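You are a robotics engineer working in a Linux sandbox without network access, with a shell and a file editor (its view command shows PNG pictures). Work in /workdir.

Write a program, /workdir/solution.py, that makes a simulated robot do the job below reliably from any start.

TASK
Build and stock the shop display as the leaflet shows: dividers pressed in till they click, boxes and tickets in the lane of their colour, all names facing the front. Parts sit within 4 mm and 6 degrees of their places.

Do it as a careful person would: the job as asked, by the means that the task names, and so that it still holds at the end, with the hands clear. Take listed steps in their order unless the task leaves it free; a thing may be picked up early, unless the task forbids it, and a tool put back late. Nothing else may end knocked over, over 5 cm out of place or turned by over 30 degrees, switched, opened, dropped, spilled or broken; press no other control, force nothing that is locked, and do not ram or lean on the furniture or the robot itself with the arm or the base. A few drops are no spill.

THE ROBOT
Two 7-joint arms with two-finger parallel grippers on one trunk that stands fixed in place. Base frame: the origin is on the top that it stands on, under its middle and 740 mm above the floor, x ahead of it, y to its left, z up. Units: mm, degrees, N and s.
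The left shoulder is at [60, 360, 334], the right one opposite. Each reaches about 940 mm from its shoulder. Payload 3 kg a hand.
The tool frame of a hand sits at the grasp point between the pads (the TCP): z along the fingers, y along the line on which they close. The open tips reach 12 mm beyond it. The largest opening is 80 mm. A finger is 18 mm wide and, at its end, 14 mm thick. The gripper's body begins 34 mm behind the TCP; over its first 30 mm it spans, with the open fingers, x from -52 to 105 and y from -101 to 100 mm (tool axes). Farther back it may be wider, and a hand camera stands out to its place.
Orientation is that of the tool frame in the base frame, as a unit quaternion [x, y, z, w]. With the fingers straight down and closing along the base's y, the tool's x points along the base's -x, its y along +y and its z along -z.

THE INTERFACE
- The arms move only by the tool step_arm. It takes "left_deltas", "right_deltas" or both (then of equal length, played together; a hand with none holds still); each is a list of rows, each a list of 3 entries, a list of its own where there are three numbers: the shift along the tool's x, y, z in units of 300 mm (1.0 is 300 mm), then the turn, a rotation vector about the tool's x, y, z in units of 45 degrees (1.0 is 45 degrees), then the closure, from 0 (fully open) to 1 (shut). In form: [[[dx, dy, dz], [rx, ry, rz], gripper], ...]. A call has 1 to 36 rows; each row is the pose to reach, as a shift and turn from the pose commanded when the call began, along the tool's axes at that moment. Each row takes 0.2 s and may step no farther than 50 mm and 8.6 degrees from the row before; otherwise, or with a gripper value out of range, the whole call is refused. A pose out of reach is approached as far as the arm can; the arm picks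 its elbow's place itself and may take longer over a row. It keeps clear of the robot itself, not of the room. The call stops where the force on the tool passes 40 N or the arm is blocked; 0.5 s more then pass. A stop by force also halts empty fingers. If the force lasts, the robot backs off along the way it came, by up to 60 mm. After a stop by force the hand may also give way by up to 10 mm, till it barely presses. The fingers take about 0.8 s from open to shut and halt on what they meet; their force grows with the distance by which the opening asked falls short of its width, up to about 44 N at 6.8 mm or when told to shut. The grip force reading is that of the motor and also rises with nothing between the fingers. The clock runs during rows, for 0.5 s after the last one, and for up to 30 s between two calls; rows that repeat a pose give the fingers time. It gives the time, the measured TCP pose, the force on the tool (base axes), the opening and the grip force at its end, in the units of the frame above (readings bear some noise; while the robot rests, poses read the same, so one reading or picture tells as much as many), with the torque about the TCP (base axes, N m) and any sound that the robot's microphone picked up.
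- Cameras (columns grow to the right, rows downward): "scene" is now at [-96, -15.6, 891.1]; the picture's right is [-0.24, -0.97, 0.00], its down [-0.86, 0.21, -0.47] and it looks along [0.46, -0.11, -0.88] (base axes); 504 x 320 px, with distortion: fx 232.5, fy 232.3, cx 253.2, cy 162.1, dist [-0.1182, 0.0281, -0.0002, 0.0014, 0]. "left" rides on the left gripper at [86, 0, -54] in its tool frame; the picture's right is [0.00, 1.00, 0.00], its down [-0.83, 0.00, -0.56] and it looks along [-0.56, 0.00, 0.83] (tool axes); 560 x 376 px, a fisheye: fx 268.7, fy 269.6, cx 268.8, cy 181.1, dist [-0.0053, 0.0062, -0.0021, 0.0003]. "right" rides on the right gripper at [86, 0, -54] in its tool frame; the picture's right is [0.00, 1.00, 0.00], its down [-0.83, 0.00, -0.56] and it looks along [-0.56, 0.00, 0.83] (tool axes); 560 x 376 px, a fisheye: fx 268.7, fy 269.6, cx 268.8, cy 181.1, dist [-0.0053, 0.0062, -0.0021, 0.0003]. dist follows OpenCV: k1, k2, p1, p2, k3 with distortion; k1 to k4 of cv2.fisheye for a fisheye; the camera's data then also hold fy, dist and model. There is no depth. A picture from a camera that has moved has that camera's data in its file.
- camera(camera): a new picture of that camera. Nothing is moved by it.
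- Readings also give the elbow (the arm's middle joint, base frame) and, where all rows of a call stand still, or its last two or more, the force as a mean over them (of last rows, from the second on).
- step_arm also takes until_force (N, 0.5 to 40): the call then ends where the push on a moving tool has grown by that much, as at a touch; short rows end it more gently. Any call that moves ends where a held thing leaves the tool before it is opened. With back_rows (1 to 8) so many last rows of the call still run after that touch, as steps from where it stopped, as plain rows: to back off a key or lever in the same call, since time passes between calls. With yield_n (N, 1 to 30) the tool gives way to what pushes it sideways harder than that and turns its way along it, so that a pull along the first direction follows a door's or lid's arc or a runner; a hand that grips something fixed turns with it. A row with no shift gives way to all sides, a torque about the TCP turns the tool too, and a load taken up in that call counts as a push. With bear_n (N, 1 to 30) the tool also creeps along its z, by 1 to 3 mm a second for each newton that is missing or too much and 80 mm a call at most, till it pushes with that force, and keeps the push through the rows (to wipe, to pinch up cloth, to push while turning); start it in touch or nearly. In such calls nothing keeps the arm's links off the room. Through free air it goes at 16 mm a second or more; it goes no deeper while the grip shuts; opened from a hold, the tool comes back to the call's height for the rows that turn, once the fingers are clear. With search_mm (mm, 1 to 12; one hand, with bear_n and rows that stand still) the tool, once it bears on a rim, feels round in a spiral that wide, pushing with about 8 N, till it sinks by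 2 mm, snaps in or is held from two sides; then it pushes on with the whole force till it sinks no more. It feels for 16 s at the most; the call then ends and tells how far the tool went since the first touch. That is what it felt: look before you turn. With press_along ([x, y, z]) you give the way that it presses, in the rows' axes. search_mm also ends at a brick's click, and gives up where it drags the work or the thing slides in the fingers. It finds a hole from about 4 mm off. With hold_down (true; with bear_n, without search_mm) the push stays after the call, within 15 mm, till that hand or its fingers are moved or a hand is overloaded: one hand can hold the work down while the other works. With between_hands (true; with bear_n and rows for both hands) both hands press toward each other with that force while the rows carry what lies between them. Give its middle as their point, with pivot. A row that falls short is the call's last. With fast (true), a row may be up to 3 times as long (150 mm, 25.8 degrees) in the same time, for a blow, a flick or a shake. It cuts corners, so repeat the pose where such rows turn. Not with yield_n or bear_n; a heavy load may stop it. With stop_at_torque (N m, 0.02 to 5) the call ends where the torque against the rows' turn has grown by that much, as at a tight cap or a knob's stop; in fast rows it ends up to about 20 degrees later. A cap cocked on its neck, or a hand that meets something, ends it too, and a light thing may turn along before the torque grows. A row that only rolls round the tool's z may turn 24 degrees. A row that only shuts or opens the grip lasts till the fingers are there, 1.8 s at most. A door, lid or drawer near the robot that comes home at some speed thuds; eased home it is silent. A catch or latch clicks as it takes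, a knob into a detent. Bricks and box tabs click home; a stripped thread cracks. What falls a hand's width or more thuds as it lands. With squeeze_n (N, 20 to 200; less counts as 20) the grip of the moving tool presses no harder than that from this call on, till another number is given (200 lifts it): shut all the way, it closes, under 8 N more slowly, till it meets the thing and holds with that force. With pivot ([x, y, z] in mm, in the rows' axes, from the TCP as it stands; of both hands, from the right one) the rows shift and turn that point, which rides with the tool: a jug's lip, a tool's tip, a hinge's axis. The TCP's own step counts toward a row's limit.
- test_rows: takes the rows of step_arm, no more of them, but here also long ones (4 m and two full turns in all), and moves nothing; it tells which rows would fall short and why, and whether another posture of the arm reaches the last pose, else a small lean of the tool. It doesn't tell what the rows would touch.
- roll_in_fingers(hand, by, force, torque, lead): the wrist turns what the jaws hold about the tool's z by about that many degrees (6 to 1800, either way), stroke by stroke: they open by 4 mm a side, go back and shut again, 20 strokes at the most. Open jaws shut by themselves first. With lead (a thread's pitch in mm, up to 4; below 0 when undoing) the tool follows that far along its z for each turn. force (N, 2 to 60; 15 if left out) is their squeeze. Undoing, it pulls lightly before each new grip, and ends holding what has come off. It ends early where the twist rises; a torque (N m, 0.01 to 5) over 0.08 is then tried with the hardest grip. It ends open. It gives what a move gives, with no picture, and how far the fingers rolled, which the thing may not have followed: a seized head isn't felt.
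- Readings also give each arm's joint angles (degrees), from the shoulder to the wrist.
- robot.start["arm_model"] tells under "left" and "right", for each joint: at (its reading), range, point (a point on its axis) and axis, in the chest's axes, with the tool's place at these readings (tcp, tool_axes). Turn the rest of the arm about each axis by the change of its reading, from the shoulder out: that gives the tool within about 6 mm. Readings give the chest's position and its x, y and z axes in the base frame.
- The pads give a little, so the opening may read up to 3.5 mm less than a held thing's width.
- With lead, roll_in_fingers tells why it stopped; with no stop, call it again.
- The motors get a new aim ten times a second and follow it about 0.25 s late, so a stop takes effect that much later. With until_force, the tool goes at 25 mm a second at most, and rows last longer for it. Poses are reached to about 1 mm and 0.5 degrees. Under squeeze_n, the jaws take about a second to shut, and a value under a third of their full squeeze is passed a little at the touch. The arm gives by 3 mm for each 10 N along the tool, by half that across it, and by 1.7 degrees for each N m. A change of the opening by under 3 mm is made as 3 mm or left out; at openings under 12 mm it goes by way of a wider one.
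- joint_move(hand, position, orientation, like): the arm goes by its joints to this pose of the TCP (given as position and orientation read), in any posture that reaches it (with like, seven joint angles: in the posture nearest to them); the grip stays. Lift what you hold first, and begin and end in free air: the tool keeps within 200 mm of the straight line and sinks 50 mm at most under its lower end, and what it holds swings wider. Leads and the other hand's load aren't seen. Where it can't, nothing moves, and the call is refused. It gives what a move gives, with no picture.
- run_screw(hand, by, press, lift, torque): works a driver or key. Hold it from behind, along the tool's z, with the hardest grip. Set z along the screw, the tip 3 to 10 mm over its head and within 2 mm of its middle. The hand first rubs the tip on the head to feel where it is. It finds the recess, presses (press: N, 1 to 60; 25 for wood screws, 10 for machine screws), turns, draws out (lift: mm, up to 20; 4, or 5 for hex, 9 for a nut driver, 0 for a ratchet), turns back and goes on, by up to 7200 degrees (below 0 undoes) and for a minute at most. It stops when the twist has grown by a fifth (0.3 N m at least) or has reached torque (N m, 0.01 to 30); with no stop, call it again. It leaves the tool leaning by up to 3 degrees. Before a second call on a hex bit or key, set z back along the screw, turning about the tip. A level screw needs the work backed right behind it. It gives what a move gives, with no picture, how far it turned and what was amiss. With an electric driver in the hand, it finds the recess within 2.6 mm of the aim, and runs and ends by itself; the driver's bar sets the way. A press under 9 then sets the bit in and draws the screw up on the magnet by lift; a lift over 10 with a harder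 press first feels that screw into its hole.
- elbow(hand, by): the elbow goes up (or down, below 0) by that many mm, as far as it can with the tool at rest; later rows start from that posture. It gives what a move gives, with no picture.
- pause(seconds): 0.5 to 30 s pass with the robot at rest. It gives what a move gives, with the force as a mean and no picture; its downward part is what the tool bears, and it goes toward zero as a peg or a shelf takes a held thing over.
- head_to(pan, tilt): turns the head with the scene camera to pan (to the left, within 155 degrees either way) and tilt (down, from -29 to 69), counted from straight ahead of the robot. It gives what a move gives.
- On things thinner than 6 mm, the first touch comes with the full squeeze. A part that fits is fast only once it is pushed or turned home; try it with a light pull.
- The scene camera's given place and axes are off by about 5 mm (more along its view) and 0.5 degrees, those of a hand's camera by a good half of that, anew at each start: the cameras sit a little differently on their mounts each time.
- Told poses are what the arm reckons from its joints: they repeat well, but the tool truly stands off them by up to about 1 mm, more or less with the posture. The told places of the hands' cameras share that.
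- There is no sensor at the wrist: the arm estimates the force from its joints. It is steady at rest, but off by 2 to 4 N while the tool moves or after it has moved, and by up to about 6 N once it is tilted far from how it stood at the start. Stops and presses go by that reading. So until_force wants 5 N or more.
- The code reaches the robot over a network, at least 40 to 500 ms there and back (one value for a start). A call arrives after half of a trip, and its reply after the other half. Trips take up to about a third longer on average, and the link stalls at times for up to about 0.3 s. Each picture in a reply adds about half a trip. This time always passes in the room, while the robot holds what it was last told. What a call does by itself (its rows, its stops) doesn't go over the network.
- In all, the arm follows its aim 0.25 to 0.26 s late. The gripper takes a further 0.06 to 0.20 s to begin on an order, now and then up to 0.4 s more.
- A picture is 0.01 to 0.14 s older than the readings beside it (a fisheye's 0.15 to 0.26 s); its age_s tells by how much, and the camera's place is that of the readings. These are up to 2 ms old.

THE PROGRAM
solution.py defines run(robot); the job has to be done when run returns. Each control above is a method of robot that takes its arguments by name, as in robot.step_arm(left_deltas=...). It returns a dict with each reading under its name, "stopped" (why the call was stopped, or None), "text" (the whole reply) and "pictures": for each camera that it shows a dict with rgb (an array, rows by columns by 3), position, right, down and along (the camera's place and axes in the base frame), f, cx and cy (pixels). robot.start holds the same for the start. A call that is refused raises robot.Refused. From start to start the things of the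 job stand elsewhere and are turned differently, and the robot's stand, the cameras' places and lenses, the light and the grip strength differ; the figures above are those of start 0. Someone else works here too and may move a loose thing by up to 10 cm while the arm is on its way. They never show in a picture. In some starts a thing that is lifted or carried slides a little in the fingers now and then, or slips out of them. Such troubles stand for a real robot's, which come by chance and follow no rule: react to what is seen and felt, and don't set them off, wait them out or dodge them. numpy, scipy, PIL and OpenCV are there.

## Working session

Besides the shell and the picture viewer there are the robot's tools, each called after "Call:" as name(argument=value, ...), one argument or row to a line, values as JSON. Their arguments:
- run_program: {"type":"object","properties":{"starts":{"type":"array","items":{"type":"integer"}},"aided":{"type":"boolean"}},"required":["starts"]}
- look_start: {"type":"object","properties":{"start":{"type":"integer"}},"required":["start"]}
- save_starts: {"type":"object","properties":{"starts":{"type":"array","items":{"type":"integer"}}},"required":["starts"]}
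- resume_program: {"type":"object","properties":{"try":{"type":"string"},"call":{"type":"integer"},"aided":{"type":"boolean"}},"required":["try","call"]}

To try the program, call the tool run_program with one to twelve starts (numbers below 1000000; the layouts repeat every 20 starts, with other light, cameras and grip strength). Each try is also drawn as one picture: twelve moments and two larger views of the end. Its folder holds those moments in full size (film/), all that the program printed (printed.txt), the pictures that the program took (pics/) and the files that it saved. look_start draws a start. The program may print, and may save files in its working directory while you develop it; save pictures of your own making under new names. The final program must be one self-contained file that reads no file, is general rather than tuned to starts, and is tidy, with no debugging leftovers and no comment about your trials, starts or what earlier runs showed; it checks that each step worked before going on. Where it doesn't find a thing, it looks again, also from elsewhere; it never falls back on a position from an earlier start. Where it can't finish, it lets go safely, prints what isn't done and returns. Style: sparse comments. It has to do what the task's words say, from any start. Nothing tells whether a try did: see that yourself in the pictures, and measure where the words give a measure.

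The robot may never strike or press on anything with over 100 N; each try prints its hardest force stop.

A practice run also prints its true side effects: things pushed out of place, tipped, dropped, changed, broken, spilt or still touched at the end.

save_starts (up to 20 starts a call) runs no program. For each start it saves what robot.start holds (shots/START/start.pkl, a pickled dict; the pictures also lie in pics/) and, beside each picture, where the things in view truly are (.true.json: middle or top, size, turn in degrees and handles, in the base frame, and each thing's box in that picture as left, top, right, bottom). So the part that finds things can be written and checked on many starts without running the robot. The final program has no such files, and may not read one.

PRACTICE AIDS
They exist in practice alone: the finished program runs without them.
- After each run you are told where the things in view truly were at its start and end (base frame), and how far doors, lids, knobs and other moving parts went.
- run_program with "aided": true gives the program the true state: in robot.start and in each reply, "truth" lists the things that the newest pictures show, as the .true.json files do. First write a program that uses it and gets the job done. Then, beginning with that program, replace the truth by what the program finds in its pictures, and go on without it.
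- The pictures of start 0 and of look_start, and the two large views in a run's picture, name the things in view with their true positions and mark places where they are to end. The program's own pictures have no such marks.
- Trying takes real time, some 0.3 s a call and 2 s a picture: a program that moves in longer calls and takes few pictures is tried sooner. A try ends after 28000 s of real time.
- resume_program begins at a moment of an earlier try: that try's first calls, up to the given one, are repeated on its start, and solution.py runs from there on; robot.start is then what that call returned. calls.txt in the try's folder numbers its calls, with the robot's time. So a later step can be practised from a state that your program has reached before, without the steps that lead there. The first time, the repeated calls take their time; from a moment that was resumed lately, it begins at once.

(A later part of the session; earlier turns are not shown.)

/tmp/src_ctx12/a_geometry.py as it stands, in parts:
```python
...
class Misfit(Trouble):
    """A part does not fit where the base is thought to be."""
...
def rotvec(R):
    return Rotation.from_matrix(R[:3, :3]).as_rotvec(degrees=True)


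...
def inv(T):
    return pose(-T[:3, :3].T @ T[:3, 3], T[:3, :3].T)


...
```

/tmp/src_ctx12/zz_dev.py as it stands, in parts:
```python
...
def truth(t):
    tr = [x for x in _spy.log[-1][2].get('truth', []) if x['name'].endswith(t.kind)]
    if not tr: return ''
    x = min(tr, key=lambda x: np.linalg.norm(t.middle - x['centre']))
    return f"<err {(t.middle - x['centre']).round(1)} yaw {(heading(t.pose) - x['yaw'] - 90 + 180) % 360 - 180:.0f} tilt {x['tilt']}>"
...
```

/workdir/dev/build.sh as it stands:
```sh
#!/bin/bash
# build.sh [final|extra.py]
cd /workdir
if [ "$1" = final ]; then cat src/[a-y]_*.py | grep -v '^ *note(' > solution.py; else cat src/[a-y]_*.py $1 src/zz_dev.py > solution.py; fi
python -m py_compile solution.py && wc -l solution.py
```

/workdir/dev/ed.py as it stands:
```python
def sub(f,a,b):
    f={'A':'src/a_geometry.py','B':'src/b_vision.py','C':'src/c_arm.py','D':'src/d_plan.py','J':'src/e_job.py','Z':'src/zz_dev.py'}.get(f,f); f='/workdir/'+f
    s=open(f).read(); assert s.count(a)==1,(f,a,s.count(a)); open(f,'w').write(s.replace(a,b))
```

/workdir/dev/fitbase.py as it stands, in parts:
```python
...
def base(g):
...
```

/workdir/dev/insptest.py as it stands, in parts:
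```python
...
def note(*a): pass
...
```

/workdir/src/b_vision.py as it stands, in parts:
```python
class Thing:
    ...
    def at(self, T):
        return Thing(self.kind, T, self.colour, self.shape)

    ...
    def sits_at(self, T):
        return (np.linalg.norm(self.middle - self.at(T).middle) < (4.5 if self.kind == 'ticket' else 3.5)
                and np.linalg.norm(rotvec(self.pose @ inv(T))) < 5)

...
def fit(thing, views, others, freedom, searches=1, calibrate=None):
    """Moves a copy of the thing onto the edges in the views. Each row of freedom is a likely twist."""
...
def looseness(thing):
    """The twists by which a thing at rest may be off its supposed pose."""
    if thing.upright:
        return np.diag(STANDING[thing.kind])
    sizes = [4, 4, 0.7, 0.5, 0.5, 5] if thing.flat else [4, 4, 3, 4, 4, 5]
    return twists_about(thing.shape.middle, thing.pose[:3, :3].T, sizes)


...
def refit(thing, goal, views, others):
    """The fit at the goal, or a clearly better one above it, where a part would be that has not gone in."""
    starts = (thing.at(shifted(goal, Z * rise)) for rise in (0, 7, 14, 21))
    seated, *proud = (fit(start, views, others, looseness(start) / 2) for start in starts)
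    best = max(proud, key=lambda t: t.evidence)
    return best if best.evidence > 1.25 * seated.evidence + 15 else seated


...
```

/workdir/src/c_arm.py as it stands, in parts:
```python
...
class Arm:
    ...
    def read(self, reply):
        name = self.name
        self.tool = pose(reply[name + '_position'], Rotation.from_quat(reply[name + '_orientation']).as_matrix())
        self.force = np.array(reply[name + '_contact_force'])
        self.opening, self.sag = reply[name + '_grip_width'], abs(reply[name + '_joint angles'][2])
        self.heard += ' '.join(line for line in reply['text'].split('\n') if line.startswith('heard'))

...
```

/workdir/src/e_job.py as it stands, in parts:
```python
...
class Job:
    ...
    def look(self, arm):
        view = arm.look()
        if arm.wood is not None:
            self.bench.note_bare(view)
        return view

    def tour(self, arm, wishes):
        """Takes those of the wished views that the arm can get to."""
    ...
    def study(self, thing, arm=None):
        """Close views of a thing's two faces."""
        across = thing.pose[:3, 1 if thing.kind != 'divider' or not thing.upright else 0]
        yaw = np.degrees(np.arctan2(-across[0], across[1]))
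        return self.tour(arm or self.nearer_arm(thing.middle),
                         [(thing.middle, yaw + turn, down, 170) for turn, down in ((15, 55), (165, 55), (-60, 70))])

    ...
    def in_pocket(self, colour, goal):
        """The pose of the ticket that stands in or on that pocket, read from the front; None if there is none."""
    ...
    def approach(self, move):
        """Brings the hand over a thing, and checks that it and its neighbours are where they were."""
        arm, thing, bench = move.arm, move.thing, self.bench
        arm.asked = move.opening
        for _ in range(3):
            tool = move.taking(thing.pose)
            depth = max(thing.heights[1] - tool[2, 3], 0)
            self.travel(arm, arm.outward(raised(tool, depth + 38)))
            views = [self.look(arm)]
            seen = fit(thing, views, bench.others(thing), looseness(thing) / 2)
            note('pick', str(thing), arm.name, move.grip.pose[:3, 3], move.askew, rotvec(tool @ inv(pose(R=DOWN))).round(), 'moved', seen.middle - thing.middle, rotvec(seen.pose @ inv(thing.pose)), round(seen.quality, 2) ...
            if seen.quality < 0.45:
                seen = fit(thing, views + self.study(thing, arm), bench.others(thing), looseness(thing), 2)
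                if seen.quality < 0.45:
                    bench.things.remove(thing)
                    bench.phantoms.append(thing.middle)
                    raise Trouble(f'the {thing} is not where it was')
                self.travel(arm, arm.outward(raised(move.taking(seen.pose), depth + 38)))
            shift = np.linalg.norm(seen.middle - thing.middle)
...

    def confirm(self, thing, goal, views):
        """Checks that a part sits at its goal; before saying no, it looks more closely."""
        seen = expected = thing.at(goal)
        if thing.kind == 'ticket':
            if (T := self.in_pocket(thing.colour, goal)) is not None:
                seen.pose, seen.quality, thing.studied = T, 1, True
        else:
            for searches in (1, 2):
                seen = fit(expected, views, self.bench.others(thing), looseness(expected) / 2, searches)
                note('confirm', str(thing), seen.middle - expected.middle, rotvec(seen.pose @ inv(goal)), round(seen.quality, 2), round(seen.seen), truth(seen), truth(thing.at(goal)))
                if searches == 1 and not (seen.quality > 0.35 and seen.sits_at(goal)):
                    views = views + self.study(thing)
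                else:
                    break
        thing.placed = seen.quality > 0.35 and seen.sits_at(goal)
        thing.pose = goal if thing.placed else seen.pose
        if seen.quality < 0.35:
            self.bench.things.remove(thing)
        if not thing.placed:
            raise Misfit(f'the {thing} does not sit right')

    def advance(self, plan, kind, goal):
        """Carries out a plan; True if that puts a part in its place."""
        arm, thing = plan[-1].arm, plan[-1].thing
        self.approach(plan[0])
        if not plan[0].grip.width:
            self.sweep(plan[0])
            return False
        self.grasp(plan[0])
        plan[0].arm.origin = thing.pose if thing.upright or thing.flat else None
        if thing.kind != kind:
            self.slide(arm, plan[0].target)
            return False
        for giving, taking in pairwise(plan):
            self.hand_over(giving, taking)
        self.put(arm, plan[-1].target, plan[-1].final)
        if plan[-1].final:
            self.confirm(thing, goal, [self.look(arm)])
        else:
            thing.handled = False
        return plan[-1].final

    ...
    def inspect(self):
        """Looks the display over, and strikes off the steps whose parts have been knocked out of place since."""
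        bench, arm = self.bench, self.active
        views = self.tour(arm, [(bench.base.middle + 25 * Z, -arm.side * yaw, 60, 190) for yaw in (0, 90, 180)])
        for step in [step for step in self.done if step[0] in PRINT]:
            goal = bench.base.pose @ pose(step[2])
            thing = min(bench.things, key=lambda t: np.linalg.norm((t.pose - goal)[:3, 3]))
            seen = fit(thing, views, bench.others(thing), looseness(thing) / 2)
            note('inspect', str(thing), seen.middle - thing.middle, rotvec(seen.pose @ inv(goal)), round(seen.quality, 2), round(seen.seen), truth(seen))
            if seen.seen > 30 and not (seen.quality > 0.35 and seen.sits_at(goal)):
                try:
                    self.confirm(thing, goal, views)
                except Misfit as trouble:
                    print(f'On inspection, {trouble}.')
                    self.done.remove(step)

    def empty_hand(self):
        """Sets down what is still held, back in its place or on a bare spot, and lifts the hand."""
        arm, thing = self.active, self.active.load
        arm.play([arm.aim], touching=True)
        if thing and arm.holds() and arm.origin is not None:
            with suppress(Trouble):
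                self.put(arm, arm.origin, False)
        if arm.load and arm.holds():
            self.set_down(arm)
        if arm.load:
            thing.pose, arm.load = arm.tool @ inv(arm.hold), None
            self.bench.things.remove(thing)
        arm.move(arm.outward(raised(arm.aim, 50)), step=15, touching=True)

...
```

```bash
cd /workdir && cat > /tmp/e3.py <<'EOF'
import sys,re; sys.path.insert(0,'dev')
from ed import sub
s=open('src/e_job.py').read()
a=s.index('    def confirm(self'); b=s.index('    def advance(self')
s=s[:a]+'''    def confirm(self, thing, goal, views=None):
        """Checks that a part sits at its goal; before saying no, it looks more closely."""
        seen, others = thing.at(goal), self.bench.others(thing)
        if thing.kind != 'ticket':
            views = views or [self.look(self.active)]
            seen = refit(thing, goal, views, others)
            note('confirm', str(thing), seen.middle - thing.at(goal).middle, rotvec(seen.pose @ inv(goal)), round(seen.quality, 2), round(seen.seen), truth(seen))
            if seen.quality < 0.35 or not seen.sits_at(goal):
                seen = refit(thing, goal, views + self.study(thing), others)
                note('closer', str(thing), seen.middle - thing.at(goal).middle, rotvec(seen.pose @ inv(goal)), round(seen.quality, 2), round(seen.seen), truth(seen))
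        elif (T := self.in_pocket(thing.colour, goal)) is not None:
            seen.pose, seen.quality, thing.studied = T, 1, True
        thing.placed = seen.quality >= 0.35 and seen.sits_at(goal)
        thing.pose = goal if thing.placed else seen.pose
        if seen.quality < 0.35:
            self.bench.things.remove(thing)
        if not thing.placed:
            raise Misfit(f'the {thing} does not sit right')

'''+s[b:]
a=s.index("            seen = fit(thing, views, bench.others(thing), looseness(thing) / 2)\n            note('inspect'"); b=s.index('    def empty_hand')
s=s[:a]+'''            try:
                self.confirm(thing, goal, views)
            except Misfit as trouble:
                print(f'On inspection, {trouble}.')
                self.done.remove(step)

'''+s[b:]
s=s.replace("self.confirm(thing, goal, [self.look(arm)])","self.confirm(thing, goal)")
s=s.replace("""        views = self.tour(arm, [(bench.base.middle + 25 * Z, -arm.side * yaw, 60, 190) for yaw in (0, 90, 180)])
""","""        views = self.tour(arm, [(bench.base.middle + 25 * Z, -arm.side * yaw, 60, 190) for yaw in (0, 90, 180)])
        note('inspect')
""")
open('src/e_job.py','w').write(s)
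sub('B', "    return best if best.evidence > 1.25 * seated.evidence + 15 else seated\n", "    return best if thing.kind != 'divider' and best.evidence > 1.25 * seated.evidence + 15 else seated\n")
EOF
python /tmp/e3.py; dev/build.sh; cat src/d_plan.py
```

```text
2110 solution.py


# ---------------------------------------------------------------- planning

class Grip:
    """A way to hold a part: the tool's pose in the part's frame, and the width between the pads.

    The part is let go `drop` above its seat; the fingers go `sink` deeper than planned, down to the table.
    """

    def __init__(self, point, closing, approach, width, cost, drop=0.0, sink=0.0):
        self.pose = pose(point, np.c_[np.cross(closing, approach), closing, approach])
        self.width, self.cost, self.drop, self.sink = width, cost, drop, sink


def grips(axis, width, points, tilts, cost=0.0, lead=0.0, back=0.0, up=Z):
    """Grips that close along an axis, best first. A lead toward the camera brings a long part's end into view."""
    return [Grip(point + lead * np.cross(up, flip * axis) + back * rot(axis * tilt) @ up, flip * axis,
                 rot(axis * tilt) @ -up, width, cost + min(0.5 * i + 0.3 * j, 3))
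            for i, point in enumerate(points) for j, tilt in enumerate(tilts) for flip in (1, -1)]


def pinches(axis, width, points, down, tilt=0.0):
    """Grips across the edges of a part that lies flat; the points lie in its lower face."""
    approach = rot(axis * tilt) @ down
    tip = 14 * approach - 9 * np.sign(tilt) * np.cross(axis, approach)
    return [Grip(point - tip, flip * axis, approach, round(width), ROUGH + 0.3 * i + abs(tilt) / 10, sink=2.3)
            for i, point in enumerate(np.array(points, float)) for flip in (1, -1)]


def body_room(shape, grip):
    body = Shape(hand(0).prisms[:len(BODY)])
    return body.distance(carry(inv(grip.pose), shape.at)).min()


@lru_cache(None)
def can_share(first, second, room=3.5):
    """Whether two hands have room on one part, as they come, shut and go."""
    return 55 < angle(first.pose[:3, 2], second.pose[:3, 2]) < 125 and all(
        hand(a.width + gap).distance(carry(inv(a.pose) @ backed(b.pose, back), hand(b.width + gap).at)).min() > room
        for gap, back in ((16, 0), (0, 0), (16, 25), (16, 50)) for a, b in ((first, second), (second, first)))


# A grip that costs this much only serves to bring a part to where it can be taken better.
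ROUGH = 6
TILTS = (0, 15, -15, 30, -30, 45, -45, 60, -60)
ROUND = (90, -90, 68, -68, 112, -112, 45, -45, 135, -135, 158, -158)
RAIL_POINTS = (54, -54, 68, -68, 42, -42, 14, -14, 0)
ASKEW = (15, 26, 36, 45)
CIRCLE = (0, 22, -22) + ROUND + (180,)
GRIPS = {
    'divider': (grips(Y, 4, [(24, 0, 53)], (30, 20, 40, 10, 50, 0, -15, -30))
                + grips(Y, 4, [(-27, 0, 30), (-27, 0, 10)], ROUND, ROUGH)
                + grips(Y, 4, [(28, 0, 52), (0, 0, 42), (-27, 0, 32), (27, 0, 11)], CIRCLE, ROUGH + 2, back=5)
                + [g for s, tilt in product((1, -1), (0, 18, -18, 34, -34))
                   for x, width in (((-27, 45), (-10, 51), (-46, 25), (46, 38.5)) if tilt else
                                    ((-27, 48), (-10, 54), (-52, 25), (52, 38.5)))
                   for g in pinches(Z, width, [(x, 2 * s, width / 2)], s * Y, tilt)]),
    'rail': (grips(X, 4, [(0, 0, 36.5)], TILTS[:5], lead=9) + grips(X, 4, [(0, 0, 33)], TILTS[:7], 2)
             + grips(X, 4, [(0, 54, 33), (0, -54, 33), (0, 75, 33), (0, -75, 33)], TILTS[:7], ROUGH)
             + pinches(Z, 34, [(2, y, 17) for y in RAIL_POINTS], X)
             + pinches(rot(19.3 * Y) @ Z, 36, [(-7.6, y, 18.4) for y in RAIL_POINTS], rot(19.3 * Y) @ -X)),
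    'panel': (grips(X, 4, [(0, 0, 145)], TILTS[:5], lead=10)
              + grips(X, 4, [(0, y, z) for z in (143, 22) for y in (0, 78, -78)], CIRCLE, ROUGH)),
    'box': (grips(X, 26, [(0, 0, 63)], TILTS) + grips(Y, 46, [(0, 0, 63)], TILTS, 1.5)
            + [g for axis, width in ((X, 26), (Y, 46))
               for g in grips(axis, width, [(0, 0, 22), (0, 0, 12), (0, 0, 34)], ROUND, ROUGH, back=5)]),
    'ticket': (grips(Y, 40, [(0, 0, 34)], TILTS + (52, -52), ROUGH)
               + grips(Y, 40, [(0, 0, 8)], ROUND, ROUGH + 2, back=7)
               + grips(Y, 40, [(0, 0, 31), (0, 0, 19)], ROUND[:8], ROUGH + 3, back=8)
               + grips(Z, 38, [(0, 12, 19), (0, -12, 19)], ROUND[:10], ROUGH + 4, back=8, up=Y)
               + grips(X, 3, [(0, 0, 19)], CIRCLE, ROUGH + 4, back=18)
               + [g for s in (1, -1) for g in pinches(Y, 40, [(1.5 * s, 0, 19), (1.5 * s, 0, 11)], s * X)
                  + pinches(Z, 38, [(1.5 * s, 0, 19)], s * X)])}
# In its pocket a ticket leaves room for the fingertips only at its top: it drops the last bit.
GRIPS['ticket'] += [Grip((x, 0, 32) + 12 * rot(Y * tilt) @ Z, flip * Y, rot(Y * tilt) @ -Z, 40, cost - flip, 7.5)
                    for x, tilt, cost in ((-1.5, -14, 1.5), (-1.5, -20, 1.7), (-1.5, -30, 2), (-3.5, -8, 2.5))
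                    for flip in (1, -1)]
GRIPS = {kind: [g for g in some if body_room(SHAPES[kind], g) > 0] for kind, some in GRIPS.items()}
HOVER = {'divider': 50, 'rail': 45, 'panel': 75, 'box': 62, 'ticket': 36}


@dataclass(eq=False)
class Move:
    """One hand's share of a carry: how it holds the thing, from where and to where.

    The hand may take a slanting plate with its pads `askew` by some degrees; they square it up as it rises.
    """
    arm: Arm
    thing: Thing
    grip: Grip
    opening: float
    cost: float
    start: np.ndarray = None
    target: np.ndarray = None
    final: bool = False
    handed: bool = False
    askew: float = 0.0

    def taking(self, T):
        return T @ self.grip.pose @ pose(R=rot(X * self.askew))


def straddles(move, opening):
    """Whether the open hand comes down round the thing without touching it."""
    tools = [inv(move.start) @ raised(move.taking(move.start), height) for height in (0, 8, 16, 24)]
    return all(min(move.thing.shape.distance(carry(T, hand(opening).at)).min(),
                   hand(opening).distance(carry(inv(T), move.thing.shape.at)).min()) > 1.5 for T in tools)


class Bench:
    """What is known about the table."""

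    def __init__(self, arms):
        self.base, self.things, self.holders, self.furniture, self.barred = None, [], [], [], []
        self.fixed = [Thing('pole', np.eye(4))] + [
            Thing('column', pose(arm.shoulder * (1, 1, 0), rot(X * 90))) for arm in arms]
        self.phantoms, self.touched = [], set()
        self.cells = grid(np.arange(-160, 161, 4.0), np.arange(-440, 441, 4.0), [0])
        self.bare = np.zeros(len(self.cells))

    def lay_out(self, T):
        self.base, self.furniture = Thing('base', T), [Thing('furniture', T), Thing('board', T)]

    def move_base(self, change):
        for thing in [self.base] + [t for t in self.things if t.placed]:
            thing.pose = change @ thing.pose

    def others(self, *things):
        return [t for t in [self.base] + self.things if t not in things]

    def loose(self, kind, colour):
        return [t for t in self.things if (t.kind, t.colour) == (kind, colour) and not t.placed]

    def missing(self, kind, colour):
        return KIT[kind, colour] - sum((t.kind, t.colour) == (kind, colour) for t in self.things)

    def note_bare(self, view):
        uv = view.project(carry(self.base.pose, self.cells))
        self.bare = np.maximum(self.bare, sample(cv2.erode(view.likeness('wood') * view.open, None), uv))

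    def note_holder(self, thing):
        """A thin part that is found standing square on the board stands in a holder."""
        kind, base = thing.kind + ' holder', self.base.pose
        if (kind in SHAPES and not thing.handled and thing.upright and thing.pose[2, 3] < BOARD + 4
                and abs(skew(thing.pose, base)) < 10):
            if thing.kind == 'ticket':
                thing.pose = twist(np.r_[0, 0, 0, -skew(thing.pose, base) * Z], thing.middle) @ thing.pose
            place = pose(at_height(thing.pose, BOARD)[:3, 3], base[:3, :3])
            known = [h for h in self.holders if np.linalg.norm(h.pose - place) < 30 or h.kind == kind == 'panel holder']
            if not known:
                self.holders.append(Thing(kind, place))
            elif thing.kind != 'panel':
                known[0].pose = place

    def room(self, shape, T, without=()):
        """The distance from a shape at T to everything else, up to 25 mm."""
        points, back = carry(T, shape.at), inv(T)
        room = min(25, points[:, 2].min() + 1)
        for thing in self.fixed + self.furniture + self.barred + self.holders + self.others(*without):
            if thing.shape.distance(carry(inv(thing.pose) @ T, shape.middle)) > shape.radius + 25:
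                continue
            for body, at in ((thing.shape, carry(inv(thing.pose), points)),
                             (shape, carry(back @ thing.pose, thing.shape.at))):
                near = at[((at > body.lo - 25) & (at < body.hi + 25)).all(1)]
                if len(near):
                    room = min(room, body.distance(near).min())
        return room

    def hand_room(self, thing, tool, opening):
        """The room for a hand that comes down on the thing."""
        room = 25
        for height in (0, 20, 50, 90):
            room = min(room, self.room(hand(opening), raised(tool, height), [thing]))
            if room < 0:
                break
        return room

    def paths(self, arm, start, goal, opening, load=None, hold=None):
        """Ways up, across at the lowest safe height, and down. Where it is tight, the hand turns in the open."""
        def room(T):
            free = self.room(hand(round(opening / 4) * 4 + 4), T, [load])
            return min(free, self.room(load.shape, T @ inv(hold), [load])) if load else free

        def clear(poses, margin, ease):
            return all(room(T) > (min(margin, ends) if np.linalg.norm(places - T[:2, 3], axis=1).min() < ease else margin)
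                       for A, B in pairwise(poses) for T in arm.line(A, B, 25))

        low, high = sorted((start[2, 3], goal[2, 3]))
        ends, places = min(room(start), room(goal)) - 1.5, np.array([start[:2, 3], goal[:2, 3]])
        over, under = np.arange(high, max(high, 340) + 1, 15), np.arange(low, high - 20, 20)
        detours = [[pose((self.base.middle[0] + 40, y, 0), T[:3, :3]) for T, y in zip((start, goal), ys)]
                   for ys in ((), [places[:, 1].mean()] * 2, places[:, 1])]
        # A load may slide down in the fingers, so it first gets more room below.
        tiers = [(12, 0, 18)] * bool(load) + [(12, 0, 0), (4, 0, 0), (4, 80, 0)]
        for (margin, ease, sag), via, heights in product(tiers, detours, (over, under)):
            for height in heights:
                corners = [at_height(T, height) for T in (start, *via, goal)]
                across = [arm.outward(T) for T in corners[:1] + [
                    T for A, B in pairwise(corners) for T in arm.line(A, B, 70, 30)]]
                if (all(clear([shifted(T, -Z * dip) for T in across], margin, ease) for dip in {0, sag})
                        and clear([start, across[0]], margin, np.inf) and clear([across[-1], goal], margin, np.inf)):
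                    yield across[:1] + across + across[-1:] + [goal, goal]
                    break

    def vantage(self, arm, target, yaw, down, distance):
        """A pose from which the hand's camera sees the target, as near to the wished one as can be."""
        changes = grid([0, 20, -20, 45, -45, 90, -90], [0, 10, -10, 20, -20], [0, 40, 80, -30])
        screens = [t for t in self.things if t.kind == 'panel' and t.distance(target) > 10]
        for turn, dip, back in sorted(changes, key=lambda c: np.abs(c) @ (1, 1.5, 0.5)):
            T = aimed(target, yaw + turn, down + dip, distance + back)
            sight = np.linspace(target, (T @ MOUNT)[:3, 3], 60)
            if (arm.reaches(T) and arm.stretch(T) > 228 and self.room(hand(80), T) > 15
                    and (distance > 200 or all(t.distance(sight).min() > 3 for t in screens))):
                return T
        return None

    def spots(self, thing, near, margins):
        """Bare places on the board for a thing to stand in, with each margin in turn, nearest first."""
        taken = self.cells[self.bare < 0.5]
        places = [pose((x, y, 0), rot(Z * yaw))
                  for x, y, yaw in grid(range(-100, 101, 25), range(-330, 331, 30), range(0, 360, 30))]
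        places.sort(key=lambda T: np.linalg.norm(carry(self.base.pose, T[:3, 3]) - near))
        for margin, T in product(margins, places):
            if not (np.abs(carry(inv(T), taken)[:, :2]) < thing.shape.hi[:2] + margin).all(1).any():
                T = self.base.pose @ T
                if all(self.room(thing.shape, shifted(T, Z * z), [thing]) > 8 for z in (10, 45, 80, 115)):
                    yield T

    def stands(self, thing):
        """Where the thing can stand upright to be taken anew, nearest first."""
        if thing.kind in ('box', 'rail'):
            return self.spots(thing, thing.middle, [12])
        free = [h.pose for h in self.holders if h.kind == thing.kind + ' holder'
                and all(np.linalg.norm((t.pose - h.pose)[:3, 3]) > 15 for t in self.others(thing))]
        return [T @ pose(R=rot(Z * yaw)) for T in sorted(free, key=lambda T: np.linalg.norm(T[:3, 3] - thing.middle))
                for yaw in (0, 180)]


class Planner:
    """A plan is a list of moves. Between two of them the thing changes hands, or stands somewhere for a new grip."""

    def __init__(self, bench, arms):
        self.bench, self.arms = bench, arms
        self.doubts, self.swept = Counter(), []

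    def effort(self, arm, grip, T):
        return grip.cost / 2 + self.doubts[arm, grip] + arm.strain(T @ grip.pose)

    def takes(self, arm, thing, grip, start, rough):
        """The move with which the arm can take the thing from the start, if it can."""
        slant = np.degrees(np.arcsin(np.clip((start @ grip.pose)[2, 1], -1, 1)))
        for askew in [0] + [a for a in ASKEW if rough and grip.width < 5 and a < abs(slant) < a + 35]:
            move = Move(arm, thing, grip, 0, 0, start, askew=askew * np.sign(slant))
            tool, width = move.taking(start), grip.width + askew // 2
            if abs(tool[2, 1]) < 0.75 and arm.reaches(tool) and arm.reaches(arm.outward(raised(tool, 50))):
                room, opening = max((min(self.bench.hand_room(thing, tool, width + 2 * gap), gap - 2), width + 2 * gap)
                                    for gap in (10, 5))
                if room > 1.5 and (not (askew or grip.sink) or straddles(move, opening)):
                    cost = self.effort(arm, grip, start) - 0.5 * room + 3 * abs(tool[2, 1]) + askew / 10
                    return replace(move, opening=opening, cost=cost)
        return None

    def leaves(self, arm, thing, grip, goal, final):
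        """The move with which the arm can leave the thing at the goal, if it can."""
        target = shifted(goal, Z * grip.drop * final)
        tool = target @ grip.pose
        blind = thing.kind == 'ticket' and thing.plain < 0.25 and grip.pose[0, 0] > 0
        fitting = (grip.cost < ROUGH and not blind if final else not grip.sink) and self.doubts[arm, grip] < 2
        if fitting and arm.reaches(tool) and arm.reaches(raised(tool, HOVER[thing.kind])):
            room = self.bench.hand_room(thing, tool, grip.width + 10)
            if room > (0.8 if final else 3):
                cost = self.effort(arm, grip, goal) - 0.4 * min(room, 5)
                return Move(arm, thing, grip, grip.width + 16, cost, target=target, final=final)
        return None

    def beginnings(self, thing, start, rough):
        moves = (self.takes(arm, thing, grip, start, rough) for arm in self.arms for grip in GRIPS[thing.kind]
                 if (rough or grip.cost < ROUGH) and self.doubts[arm, grip] < 2)
        return list(filter(None, moves))

    def endings(self, thing, goal, final):
        moves = (self.leaves(arm, thing, grip, goal, final) for arm in self.arms for grip in GRIPS[thing.kind])
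        return list(filter(None, moves))

    def direct(self, beginnings, goal, final):
        """Plans in which one hand carries the thing to the goal, best first."""
        pairs = ((a, self.leaves(a.arm, a.thing, a.grip, goal, final)) for a in beginnings)
        moves = [replace(a, target=b.target, final=final, cost=a.cost + b.cost) for a, b in pairs if b]
        return ([move] for move in sorted(moves, key=lambda move: move.cost))

    def passing(self, beginnings, goal, final):
        """Plans in which one hand takes the thing and gives it to the other, best first."""
        endings = self.endings(beginnings[0].thing, goal, final) if beginnings else []
        for a, b in sorted(product(beginnings, endings), key=lambda pair: pair[0].cost + pair[1].cost):
            if a.arm is not b.arm and can_share(a.grip, b.grip):
                for T in islice(self.meetings(a, b), 2):
                    yield [replace(a, target=T, handed=True), replace(b, start=T)]

    def relaying(self, beginnings, goal, final):
        """Plans in which the thing goes to the other hand and back."""
        for a in sorted(beginnings, key=lambda move: move.cost)[:6]:
            other = next(arm for arm in self.arms if arm is not a.arm)
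            spans = (Move(other, a.thing, grip, grip.width + 16, self.doubts[other, grip] + grip.cost / 2)
                     for grip in GRIPS[a.thing.kind] if not grip.sink and can_share(a.grip, grip, 5))
            spans = [replace(b, start=T) for b in islice(spans, 24) for T in islice(self.meetings(a, b), 1)]
            for b, c in islice(self.passing(spans, goal, final), 4):
                yield [replace(a, target=b.start, handed=True), b, c]

    def meetings(self, giving, taking):
        """Poses in the air in which both hands can hold the thing, each leaning to its own side."""
        thing, holds = giving.thing, {move.arm: move.grip for move in (giving, taking)}
        left, right = (holds[arm].pose for arm in self.arms)
        up, across = -unit(left[:3, 2] + right[:3, 2]), unit(right[:3, 2] - left[:3, 2])
        turned = pose(R=np.array([np.cross(across, up), across, up])) @ pose(-(left + right)[:3, 3] / 2)
        middle = self.bench.base.middle[1]
        sides = sorted((190, 0, -190), key=lambda y: abs(middle + y - thing.middle[1]))
        for z, y, yaw in grid([130, 180, 230, 280], sides, [0, 30, -30]):
            T = pose((390, middle + y, z), rot(Z * yaw)) @ turned
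            tools = [(arm, backed(T @ grip.pose, back)) for arm, grip in holds.items() for back in (0, 70)]
            if (all(arm.reaches(tool) and arm.roll(tool) < 130 for arm, tool in tools)
                    and all(self.bench.room(hand(64), tool, [thing]) > 20 for _, tool in tools)
                    and self.bench.room(thing.shape, T, [thing]) > 20):
                yield T

    def routes(self, thing, start, goal, way, stops):
        """Plans that begin in that way and stand the thing down so many times before the goal."""
        beginnings = self.beginnings(thing, start, stops > 0 or way != self.direct)
        if not stops:
            yield from way(beginnings, goal, True)
            return
        for stand in islice(self.bench.stands(thing), 60 if beginnings else 0):
            firsts = list(islice(way(beginnings, stand, False), 2))
            for rest in islice(self.routes(thing, stand, goal, self.direct, stops - 1), 2 if firsts else 0):
                yield from (first + rest for first in firsts)

    def by_sliding(self, thing, *route):
        """Slides of the panel along its holder that make room for such a route, best first."""
        moves = []
        for panel in [t for t in self.bench.loose('panel', 'panel') if t.upright and t.distance(thing.middle) < 190]:
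            start, beginnings = panel.pose, self.beginnings(panel, panel.pose, False)
            holder = next((h.pose for h in self.bench.holders if h.kind == 'panel holder'), start)
            for shift in (0, 50, -50, 75, -75, 100, -100, 115, 130):
                target = shifted(start, holder[:3, 1] * (shift - (start - holder)[:3, 3] @ holder[:3, 1]))
                if np.linalg.norm(target - start) < 20 or self.bench.room(PANEL, shifted(target, Z * 20), [panel]) < 3:
                    continue
                panel.pose = target
                after = next(self.routes(thing, thing.pose, *route), None)
                panel.pose = start
                for move, in islice(self.direct(beginnings, target, False), 2 if after else 0):
                    moves.append(replace(move, cost=sum(m.cost for m in after) + abs(shift) / 200))
        return ([move] for move in sorted(moves, key=lambda move: move.cost))

    def prospect(self, thing, T, goal):
        """How well the thing could be taken on from lying at T; 1 or more if there is a plan."""
        beginnings = self.beginnings(thing, T, True)
        return min(len(beginnings) / 8, 0.9) + any(self.passing(beginnings, goal, True))

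    def by_sweeping(self, thing, goal):
        """Pushes with the shut fingertips that leave the thing lying where it can be taken better, best first."""
        options = []
        for bearing, length in grid(range(0, 360, 20), (20, 45, 75, 105)):
            way = rot(Z * bearing) @ X * length
            rub = max(2 - self.bench.room(thing.shape, shifted(thing.pose, way * t + 3 * Z), [thing])
                      for t in np.linspace(0.15, 1, 8))
            if rub < 4.5:
                after = laid_flat(thing.at(shifted(thing.pose, way)), True).pose
                tried = sum(np.linalg.norm(place - thing.middle) < 10 and angle(old, way) < 45 for place, old in self.swept)
                cost = length / 300 + max(rub, 0) / 4 + 2 * tried - self.prospect(thing, after, goal)
                options.append((cost, bearing, way))
        for _, bearing, way in sorted(options, key=lambda option: option[0]):
            yield from islice(self.pushes(thing, bearing, way), 2)

    def pushes(self, thing, bearing, way):
        """The moves with which shut fingertips can push the thing along that way."""
        (low, high), shut = thing.heights, hand(0)
        for level, tilt, turn, arm in product((1, 8, 16), (0, 25, -25), (0, 180, 90, 270, 45, 135, 225, 315), self.arms):
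            R = hand_turn(bearing + turn, tilt)
            middle = pose(np.r_[thing.middle[:2], low + level] - fingertip(R, -Z), R)
            if low + level < high - 1.5 and arm.reaches(middle):
                behind = (shifted(middle, -back * unit(way)) for back in np.arange(thing.shape.radius + 25, 0, -2))
                touch = next((T for T in behind if shut.distance(carry(inv(T) @ thing.pose, thing.shape.at)).min() < 1), None)
                tools = [] if touch is None else [shifted(touch, t * way - 6 * unit(way) * (t == 0)) for t in np.linspace(0, 1, 6)]
                if tools and all(arm.reaches(T) and self.bench.hand_room(thing, T, 0) > 1.5 for T in tools):
                    point, closing, approach = (inv(thing.pose) @ tools[0])[:3, [3, 1, 2]].T
                    yield [Move(arm, thing, Grip(point, closing, approach, 0, 0), 0, 0, thing.pose,
                                shifted(thing.pose, way + 6 * unit(way)))]

    def plans(self, things, goal):
        """Ways to bring one of the things to the goal, the simplest first.

        A fallen divider comes before the others, since each one in the base leaves less room for the hand.
        """
        kind = things[0].kind
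        fallen = [thing for thing in things if not thing.upright]
        ways = [*product((self.direct, self.passing), range(3 if kind == 'ticket' else 2)), (self.relaying, 0)]
        for group, (way, stops) in product((fallen * (kind == 'divider'), things), ways):
            for thing in group:
                yield from islice(self.routes(thing, thing.pose, goal, way, stops), 16)
            if kind != 'panel' and group is things:
                yield from self.by_sliding(things[0], goal, way, stops)
        for thing in fallen:
            yield from islice(self.by_sweeping(thing, goal), 30)
```

Call:
run_program(
  starts=[235,236,238,239,240,241],
  aided=true,
)

```text
start 235: the program ran to its end; ended at 1052 s after 531 calls; force stops 1, the hardest at 40 N; side effects: none; picture: runs/045_start235/film.png
truly, at the start (base frame, mm): front rail middle [390.0, -410.0, 26.0], turned -90.0 degrees; back panel middle [460.0, -410.0, 85.0], turned -90.0 degrees; teal floss box middle [338.0, 200.0, 45.0], turned -84.0 degrees; teal floss box middle [435.0, 47.0, 45.0], turned 74.0 degrees; teal price ticket middle [253.0, 120.0, 28.0], turned -90.0 degrees; orange plaster box middle [338.0, 129.0, 45.0], turned -139.0 degrees; orange plaster box middle [438.0, 200.0, 45.0], turned -90.0 degrees; orange price ticket middle [253.0, 40.0, 28.0], turned -90.0 degrees; purple cotton bud box middle [338.0, 30.0, 45.0], turned -98.0 degrees; purple cotton bud box middle [438.0, 115.0, 45.0], turned -76.0 degrees; purple price ticket middle [253.0, 200.0, 28.0], turned -90.0 degrees; lane divider middle [283.0, -325.0, 42.0], turned -90.0 degrees; lane divider middle [283.0, -381.0, 42.0], turned -90.0 degrees; lane divider middle [283.0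, -437.0, 42.0], turned -90.0 degrees; lane divider middle [283.0, -493.0, 42.0], turned -90.0 degrees; display leaflet middle [623.0, 190.0, 133.0], turned -90.0 degrees
truly, at the end (base frame, mm): front rail middle [307.0, -140.0, 35.0], turned -90.0 degrees; back panel middle [394.0, -140.0, 94.0], turned -90.0 degrees; teal floss box middle [373.0, -87.0, 90.0], turned -90.0 degrees; teal floss box middle [330.0, -87.0, 66.0], turned -90.0 degrees; teal price ticket middle [307.0, -86.0, 41.0], turned -90.0 degrees; orange plaster box middle [331.0, -140.0, 66.0], turned -90.0 degrees; orange plaster box middle [373.0, -140.0, 90.0], turned -91.0 degrees; orange price ticket middle [307.0, -140.0, 41.0], turned -90.0 degrees; purple cotton bud box middle [331.0, -193.0, 66.0], turned -90.0 degrees; purple cotton bud box middle [373.0, -194.0, 90.0], turned -90.0 degrees; purple price ticket middle [307.0, -194.0, 41.0], turned -90.0 degrees; lane divider middle [353.0, -59.0, 51.0], turned -90.0 degrees; lane divider middle [353.0, -113.0, 51.0], turned -90.0 degrees; lane divider middle [353.0, -167.0, 51.0], turned -90.0 degrees; lane divider middle [352.0, -221.0, 51.0], turned -90.0 degrees; display base middle [353.0, -140.0, 34.0], turned -90.0 degrees
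Trouble with the purple ticket: stopped in row 2 (right hand): the held thing left the tool.
The display is built and stocked.

start 236: the program ran to its end; ended at 959 s after 545 calls; force stops 0; side effects: none; picture: runs/045_start236/film.png
truly, at the start (base frame, mm): front rail middle [367.0, -290.0, 26.0], turned -95.0 degrees; back panel middle [461.0, -310.0, 85.0], turned -90.0 degrees; teal floss box middle [338.0, 300.0, 45.0], turned -84.0 degrees; teal floss box middle [447.0, 138.0, 45.0], turned -50.0 degrees; teal price ticket middle [253.0, 220.0, 28.0], turned -90.0 degrees; orange plaster box middle [338.0, 215.0, 45.0], turned -20.0 degrees; orange plaster box middle [457.0, 284.0, 45.0], turned -128.0 degrees; orange price ticket middle [253.0, 140.0, 28.0], turned -90.0 degrees; purple cotton bud box middle [338.0, 130.0, 45.0], turned -98.0 degrees; purple cotton bud box middle [438.0, 215.0, 45.0], turned -76.0 degrees; purple price ticket middle [253.0, 300.0, 28.0], turned -90.0 degrees; lane divider middle [283.0, -225.0, 42.0], turned -90.0 degrees; lane divider middle [283.0, -281.0, 42.0], turned -90.0 degrees; lane divider middle [283.0, -337.0, 42.0], turned -90.0 degrees; lane divider middle [283.0, -393.0, 42.0], turned -90.0 degrees; display leaflet middle [621.0, 268.0, 133.0], turned -91.0 degrees
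truly, at the end (base frame, mm): front rail middle [308.0, -41.0, 35.0], turned -90.0 degrees; back panel middle [395.0, -40.0, 94.0], turned -90.0 degrees; teal floss box middle [374.0, 14.0, 90.0], turned -90.0 degrees; teal floss box middle [331.0, 13.0, 66.0], turned -90.0 degrees; teal price ticket middle [308.0, 13.0, 41.0], turned -90.0 degrees; orange plaster box middle [331.0, -39.0, 66.0], turned -90.0 degrees; orange plaster box middle [373.0, -40.0, 90.0], turned -90.0 degrees; orange price ticket middle [307.0, -41.0, 41.0], turned -90.0 degrees; purple cotton bud box middle [331.0, -94.0, 66.0], turned -90.0 degrees; purple cotton bud box middle [374.0, -93.0, 90.0], turned -90.0 degrees; purple price ticket middle [308.0, -94.0, 41.0], turned -90.0 degrees; lane divider middle [353.0, 41.0, 51.0], turned -90.0 degrees; lane divider middle [353.0, -13.0, 51.0], turned -90.0 degrees; lane divider middle [353.0, -67.0, 51.0], turned -90.0 degrees; lane divider middle [353.0, -121.0, 51.0], turned -90.0 degrees
The display is built and stocked.

start 238: the program ran to its end; ended at 930 s after 519 calls; force stops 0; side effects: none; picture: runs/045_start238/film.png
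truly, at the start (base frame, mm): front rail middle [379.0, -312.0, 26.0], turned 84.0 degrees; back panel middle [410.0, -310.0, 85.0], turned -90.0 degrees; teal floss box middle [288.0, 300.0, 45.0], turned -84.0 degrees; teal floss box middle [388.0, 130.0, 45.0], turned -100.0 degrees; teal price ticket middle [203.0, 220.0, 28.0], turned -90.0 degrees; orange plaster box middle [288.0, 215.0, 45.0], turned -20.0 degrees; orange plaster box middle [406.0, 292.0, 45.0], turned 141.0 degrees; orange price ticket middle [203.0, 140.0, 28.0], turned -90.0 degrees; purple cotton bud box middle [288.0, 130.0, 45.0], turned -98.0 degrees; purple cotton bud box middle [388.0, 215.0, 45.0], turned -76.0 degrees; purple price ticket middle [203.0, 300.0, 28.0], turned -90.0 degrees; lane divider middle [233.0, -225.0, 42.0], turned -90.0 degrees; lane divider middle [233.0, -281.0, 42.0], turned -90.0 degrees; lane divider middle [233.0, -337.0, 42.0], turned -90.0 degrees; lane divider middle [233.0, -393.0, 42.0], turned -90.0 degrees; display leaflet middle [564.0, 228.0, 133.0], turned -92.0 degrees
truly, at the end (base frame, mm): front rail middle [256.0, -40.0, 35.0], turned -90.0 degrees; back panel middle [344.0, -40.0, 94.0], turned -90.0 degrees; teal floss box middle [323.0, 14.0, 90.0], turned -90.0 degrees; teal floss box middle [279.0, 14.0, 66.0], turned -90.0 degrees; teal price ticket middle [256.0, 14.0, 41.0], turned -90.0 degrees; orange plaster box middle [280.0, -39.0, 66.0], turned -90.0 degrees; orange plaster box middle [322.0, -38.0, 90.0], turned -90.0 degrees; orange price ticket middle [256.0, -40.0, 41.0], turned -90.0 degrees; purple cotton bud box middle [280.0, -94.0, 66.0], turned -90.0 degrees; purple cotton bud box middle [323.0, -94.0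, 90.0], turned -90.0 degrees; purple price ticket middle [256.0, -94.0, 41.0], turned -90.0 degrees; lane divider middle [302.0, 41.0, 51.0], turned -90.0 degrees; lane divider middle [302.0, -13.0, 51.0], turned -90.0 degrees; lane divider middle [302.0, -67.0, 51.0], turned -90.0 degrees; lane divider middle [302.0, -121.0, 51.0], turned -90.0 degrees
The display is built and stocked.

start 239: the program ran to its end; ended at 1164 s after 594 calls; force stops 1, the hardest at 40 N; side effects: none; picture: runs/045_start239/film.png
truly, at the start (base frame, mm): front rail middle [340.0, -360.0, 26.0], turned -90.0 degrees; back panel middle [410.0, -360.0, 85.0], turned -90.0 degrees; teal floss box middle [300.0, 269.0, 45.0], turned 174.0 degrees; teal floss box middle [408.0, 60.0, 45.0], turned 95.0 degrees; teal price ticket middle [203.0, 170.0, 28.0], turned -90.0 degrees; orange plaster box middle [288.0, 165.0, 45.0], turned -20.0 degrees; orange plaster box middle [388.0, 250.0, 45.0], turned -90.0 degrees; orange price ticket middle [203.0, 90.0, 28.0], turned -90.0 degrees; purple cotton bud box middle [288.0, 80.0, 45.0], turned -98.0 degrees; purple cotton bud box middle [388.0, 165.0, 45.0], turned -76.0 degrees; purple price ticket middle [203.0, 250.0, 28.0], turned -90.0 degrees; lane divider middle [233.0, -275.0, 42.0], turned -90.0 degrees; lane divider middle [233.0, -331.0, 42.0], turned -90.0 degrees; lane divider middle [233.0, -387.0, 42.0], turned -90.0 degrees; lane divider middle [233.0, -443.0, 42.0], turned -90.0 degrees; display leaflet middle [565.0, 196.0, 133.0], turned -89.0 degrees
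truly, at the end (base frame, mm): front rail middle [257.0, -90.0, 35.0], turned -90.0 degrees; back panel middle [344.0, -90.0, 94.0], turned -90.0 degrees; teal floss box middle [280.0, -36.0, 66.0], turned -91.0 degrees; teal floss box middle [322.0, -37.0, 90.0], turned -91.0 degrees; teal price ticket middle [257.0, -36.0, 41.0], turned -90.0 degrees; orange plaster box middle [279.0, -91.0, 66.0], turned -90.0 degrees; orange plaster box middle [323.0, -91.0, 90.0], turned -91.0 degrees; orange price ticket middle [257.0, -90.0, 41.0], turned -90.0 degrees; purple cotton bud box middle [279.0, -144.0, 66.0], turned -90.0 degrees; purple cotton bud box middle [323.0, -145.0, 90.0], turned -91.0 degrees; purple price ticket middle [257.0, -144.0, 41.0], turned -90.0 degrees; lane divider middle [303.0, -10.0, 51.0], turned -90.0 degrees; lane divider middle [302.0, -118.0, 51.0], turned -90.0 degrees; lane divider middle [302.0, -172.0, 51.0], turned -90.0 degrees; lane divider middle [302.0, -64.0, 51.0], turned -90.0 degrees; display base middle [302.0, -91.0, 34.0], turned -90.0 degrees
Trouble with the divider: stopped in row 3 (right hand): the held thing left the tool.
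The display is built and stocked.

start 240: the program ran to its end; ended at 928 s after 548 calls; force stops 0; side effects: none; picture: runs/045_start240/film.png
truly, at the start (base frame, mm): front rail middle [374.0, -271.0, 26.0], turned 94.0 degrees; back panel middle [410.0, -310.0, 85.0], turned -90.0 degrees; teal floss box middle [288.0, 300.0, 45.0], turned -84.0 degrees; teal floss box middle [388.0, 130.0, 45.0], turned -100.0 degrees; teal price ticket middle [203.0, 220.0, 28.0], turned -90.0 degrees; orange plaster box middle [288.0, 215.0, 45.0], turned -20.0 degrees; orange plaster box middle [388.0, 300.0, 45.0], turned -90.0 degrees; orange price ticket middle [203.0, 140.0, 28.0], turned -90.0 degrees; purple cotton bud box middle [288.0, 130.0, 45.0], turned -98.0 degrees; purple cotton bud box middle [388.0, 215.0, 45.0], turned -76.0 degrees; purple price ticket middle [203.0, 300.0, 28.0], turned -90.0 degrees; lane divider middle [233.0, -225.0, 42.0], turned -90.0 degrees; lane divider middle [233.0, -281.0, 42.0], turned -90.0 degrees; lane divider middle [233.0, -337.0, 42.0], turned -90.0 degrees; lane divider middle [233.0, -393.0, 42.0], turned -90.0 degrees; display leaflet middle [564.0, 281.0, 133.0], turned -89.0 degrees
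truly, at the end (base frame, mm): front rail middle [257.0, -40.0, 35.0], turned -90.0 degrees; back panel middle [346.0, -40.0, 94.0], turned -90.0 degrees; teal floss box middle [323.0, 14.0, 90.0], turned -90.0 degrees; teal floss box middle [281.0, 13.0, 66.0], turned -90.0 degrees; teal price ticket middle [257.0, 14.0, 41.0], turned -90.0 degrees; orange plaster box middle [281.0, -39.0, 66.0], turned -90.0 degrees; orange plaster box middle [325.0, -41.0, 90.0], turned -90.0 degrees; orange price ticket middle [257.0, -40.0, 41.0], turned -90.0 degrees; purple cotton bud box middle [281.0, -94.0, 66.0], turned -90.0 degrees; purple cotton bud box middle [324.0, -94.0, 90.0], turned -90.0 degrees; purple price ticket middle [257.0, -94.0, 41.0], turned -90.0 degrees; lane divider middle [303.0, 41.0, 51.0], turned -90.0 degrees; lane divider middle [303.0, -13.0, 51.0], turned -90.0 degrees; lane divider middle [303.0, -67.0, 51.0], turned -90.0 degrees; lane divider middle [303.0, -121.0, 51.0], turned -90.0 degrees
The display is built and stocked.

start 241: the program ran to its end; ended at 924 s after 560 calls; force stops 0; side effects: none; picture: runs/045_start241/film.png
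truly, at the start (base frame, mm): front rail middle [324.0, -368.0, 26.0], turned 103.0 degrees; back panel middle [410.0, -260.0, 85.0], turned -90.0 degrees; teal floss box middle [288.0, 350.0, 45.0], turned -84.0 degrees; teal floss box middle [388.0, 180.0, 45.0], turned -100.0 degrees; teal price ticket middle [203.0, 270.0, 28.0], turned -90.0 degrees; orange plaster box middle [288.0, 265.0, 45.0], turned -20.0 degrees; orange plaster box middle [388.0, 350.0, 45.0], turned -90.0 degrees; orange price ticket middle [203.0, 190.0, 28.0], turned -90.0 degrees; purple cotton bud box middle [288.0, 180.0, 45.0], turned -98.0 degrees; purple cotton bud box middle [388.0, 265.0, 45.0], turned -76.0 degrees; purple price ticket middle [203.0, 350.0, 28.0], turned -90.0 degrees; lane divider middle [233.0, -175.0, 42.0], turned -90.0 degrees; lane divider middle [233.0, -231.0, 42.0], turned -90.0 degrees; lane divider middle [233.0, -287.0, 42.0], turned -90.0 degrees; lane divider middle [233.0, -343.0, 42.0], turned -90.0 degrees; display leaflet middle [570.0, 303.0, 133.0], turned -91.0 degrees
truly, at the end (base frame, mm): front rail middle [258.0, 10.0, 35.0], turned -90.0 degrees; back panel middle [345.0, 11.0, 94.0], turned -90.0 degrees; teal floss box middle [323.0, 65.0, 90.0], turned -90.0 degrees; teal floss box middle [281.0, 64.0, 66.0], turned -90.0 degrees; teal price ticket middle [258.0, 65.0, 41.0], turned -90.0 degrees; orange plaster box middle [281.0, 11.0, 66.0], turned -90.0 degrees; orange plaster box middle [324.0, 10.0, 90.0], turned -90.0 degrees; orange price ticket middle [258.0, 11.0, 41.0], turned -90.0 degrees; purple cotton bud box middle [280.0, -43.0, 66.0], turned -90.0 degrees; purple cotton bud box middle [324.0, -44.0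, 90.0], turned -90.0 degrees; purple price ticket middle [258.0, -44.0, 41.0], turned -90.0 degrees; lane divider middle [303.0, 91.0, 51.0], turned -90.0 degrees; lane divider middle [303.0, 37.0, 51.0], turned -90.0 degrees; lane divider middle [303.0, -17.0, 51.0], turned -90.0 degrees; lane divider middle [303.0, -71.0, 51.0], turned -90.0 degrees
The display is built and stocked.
```

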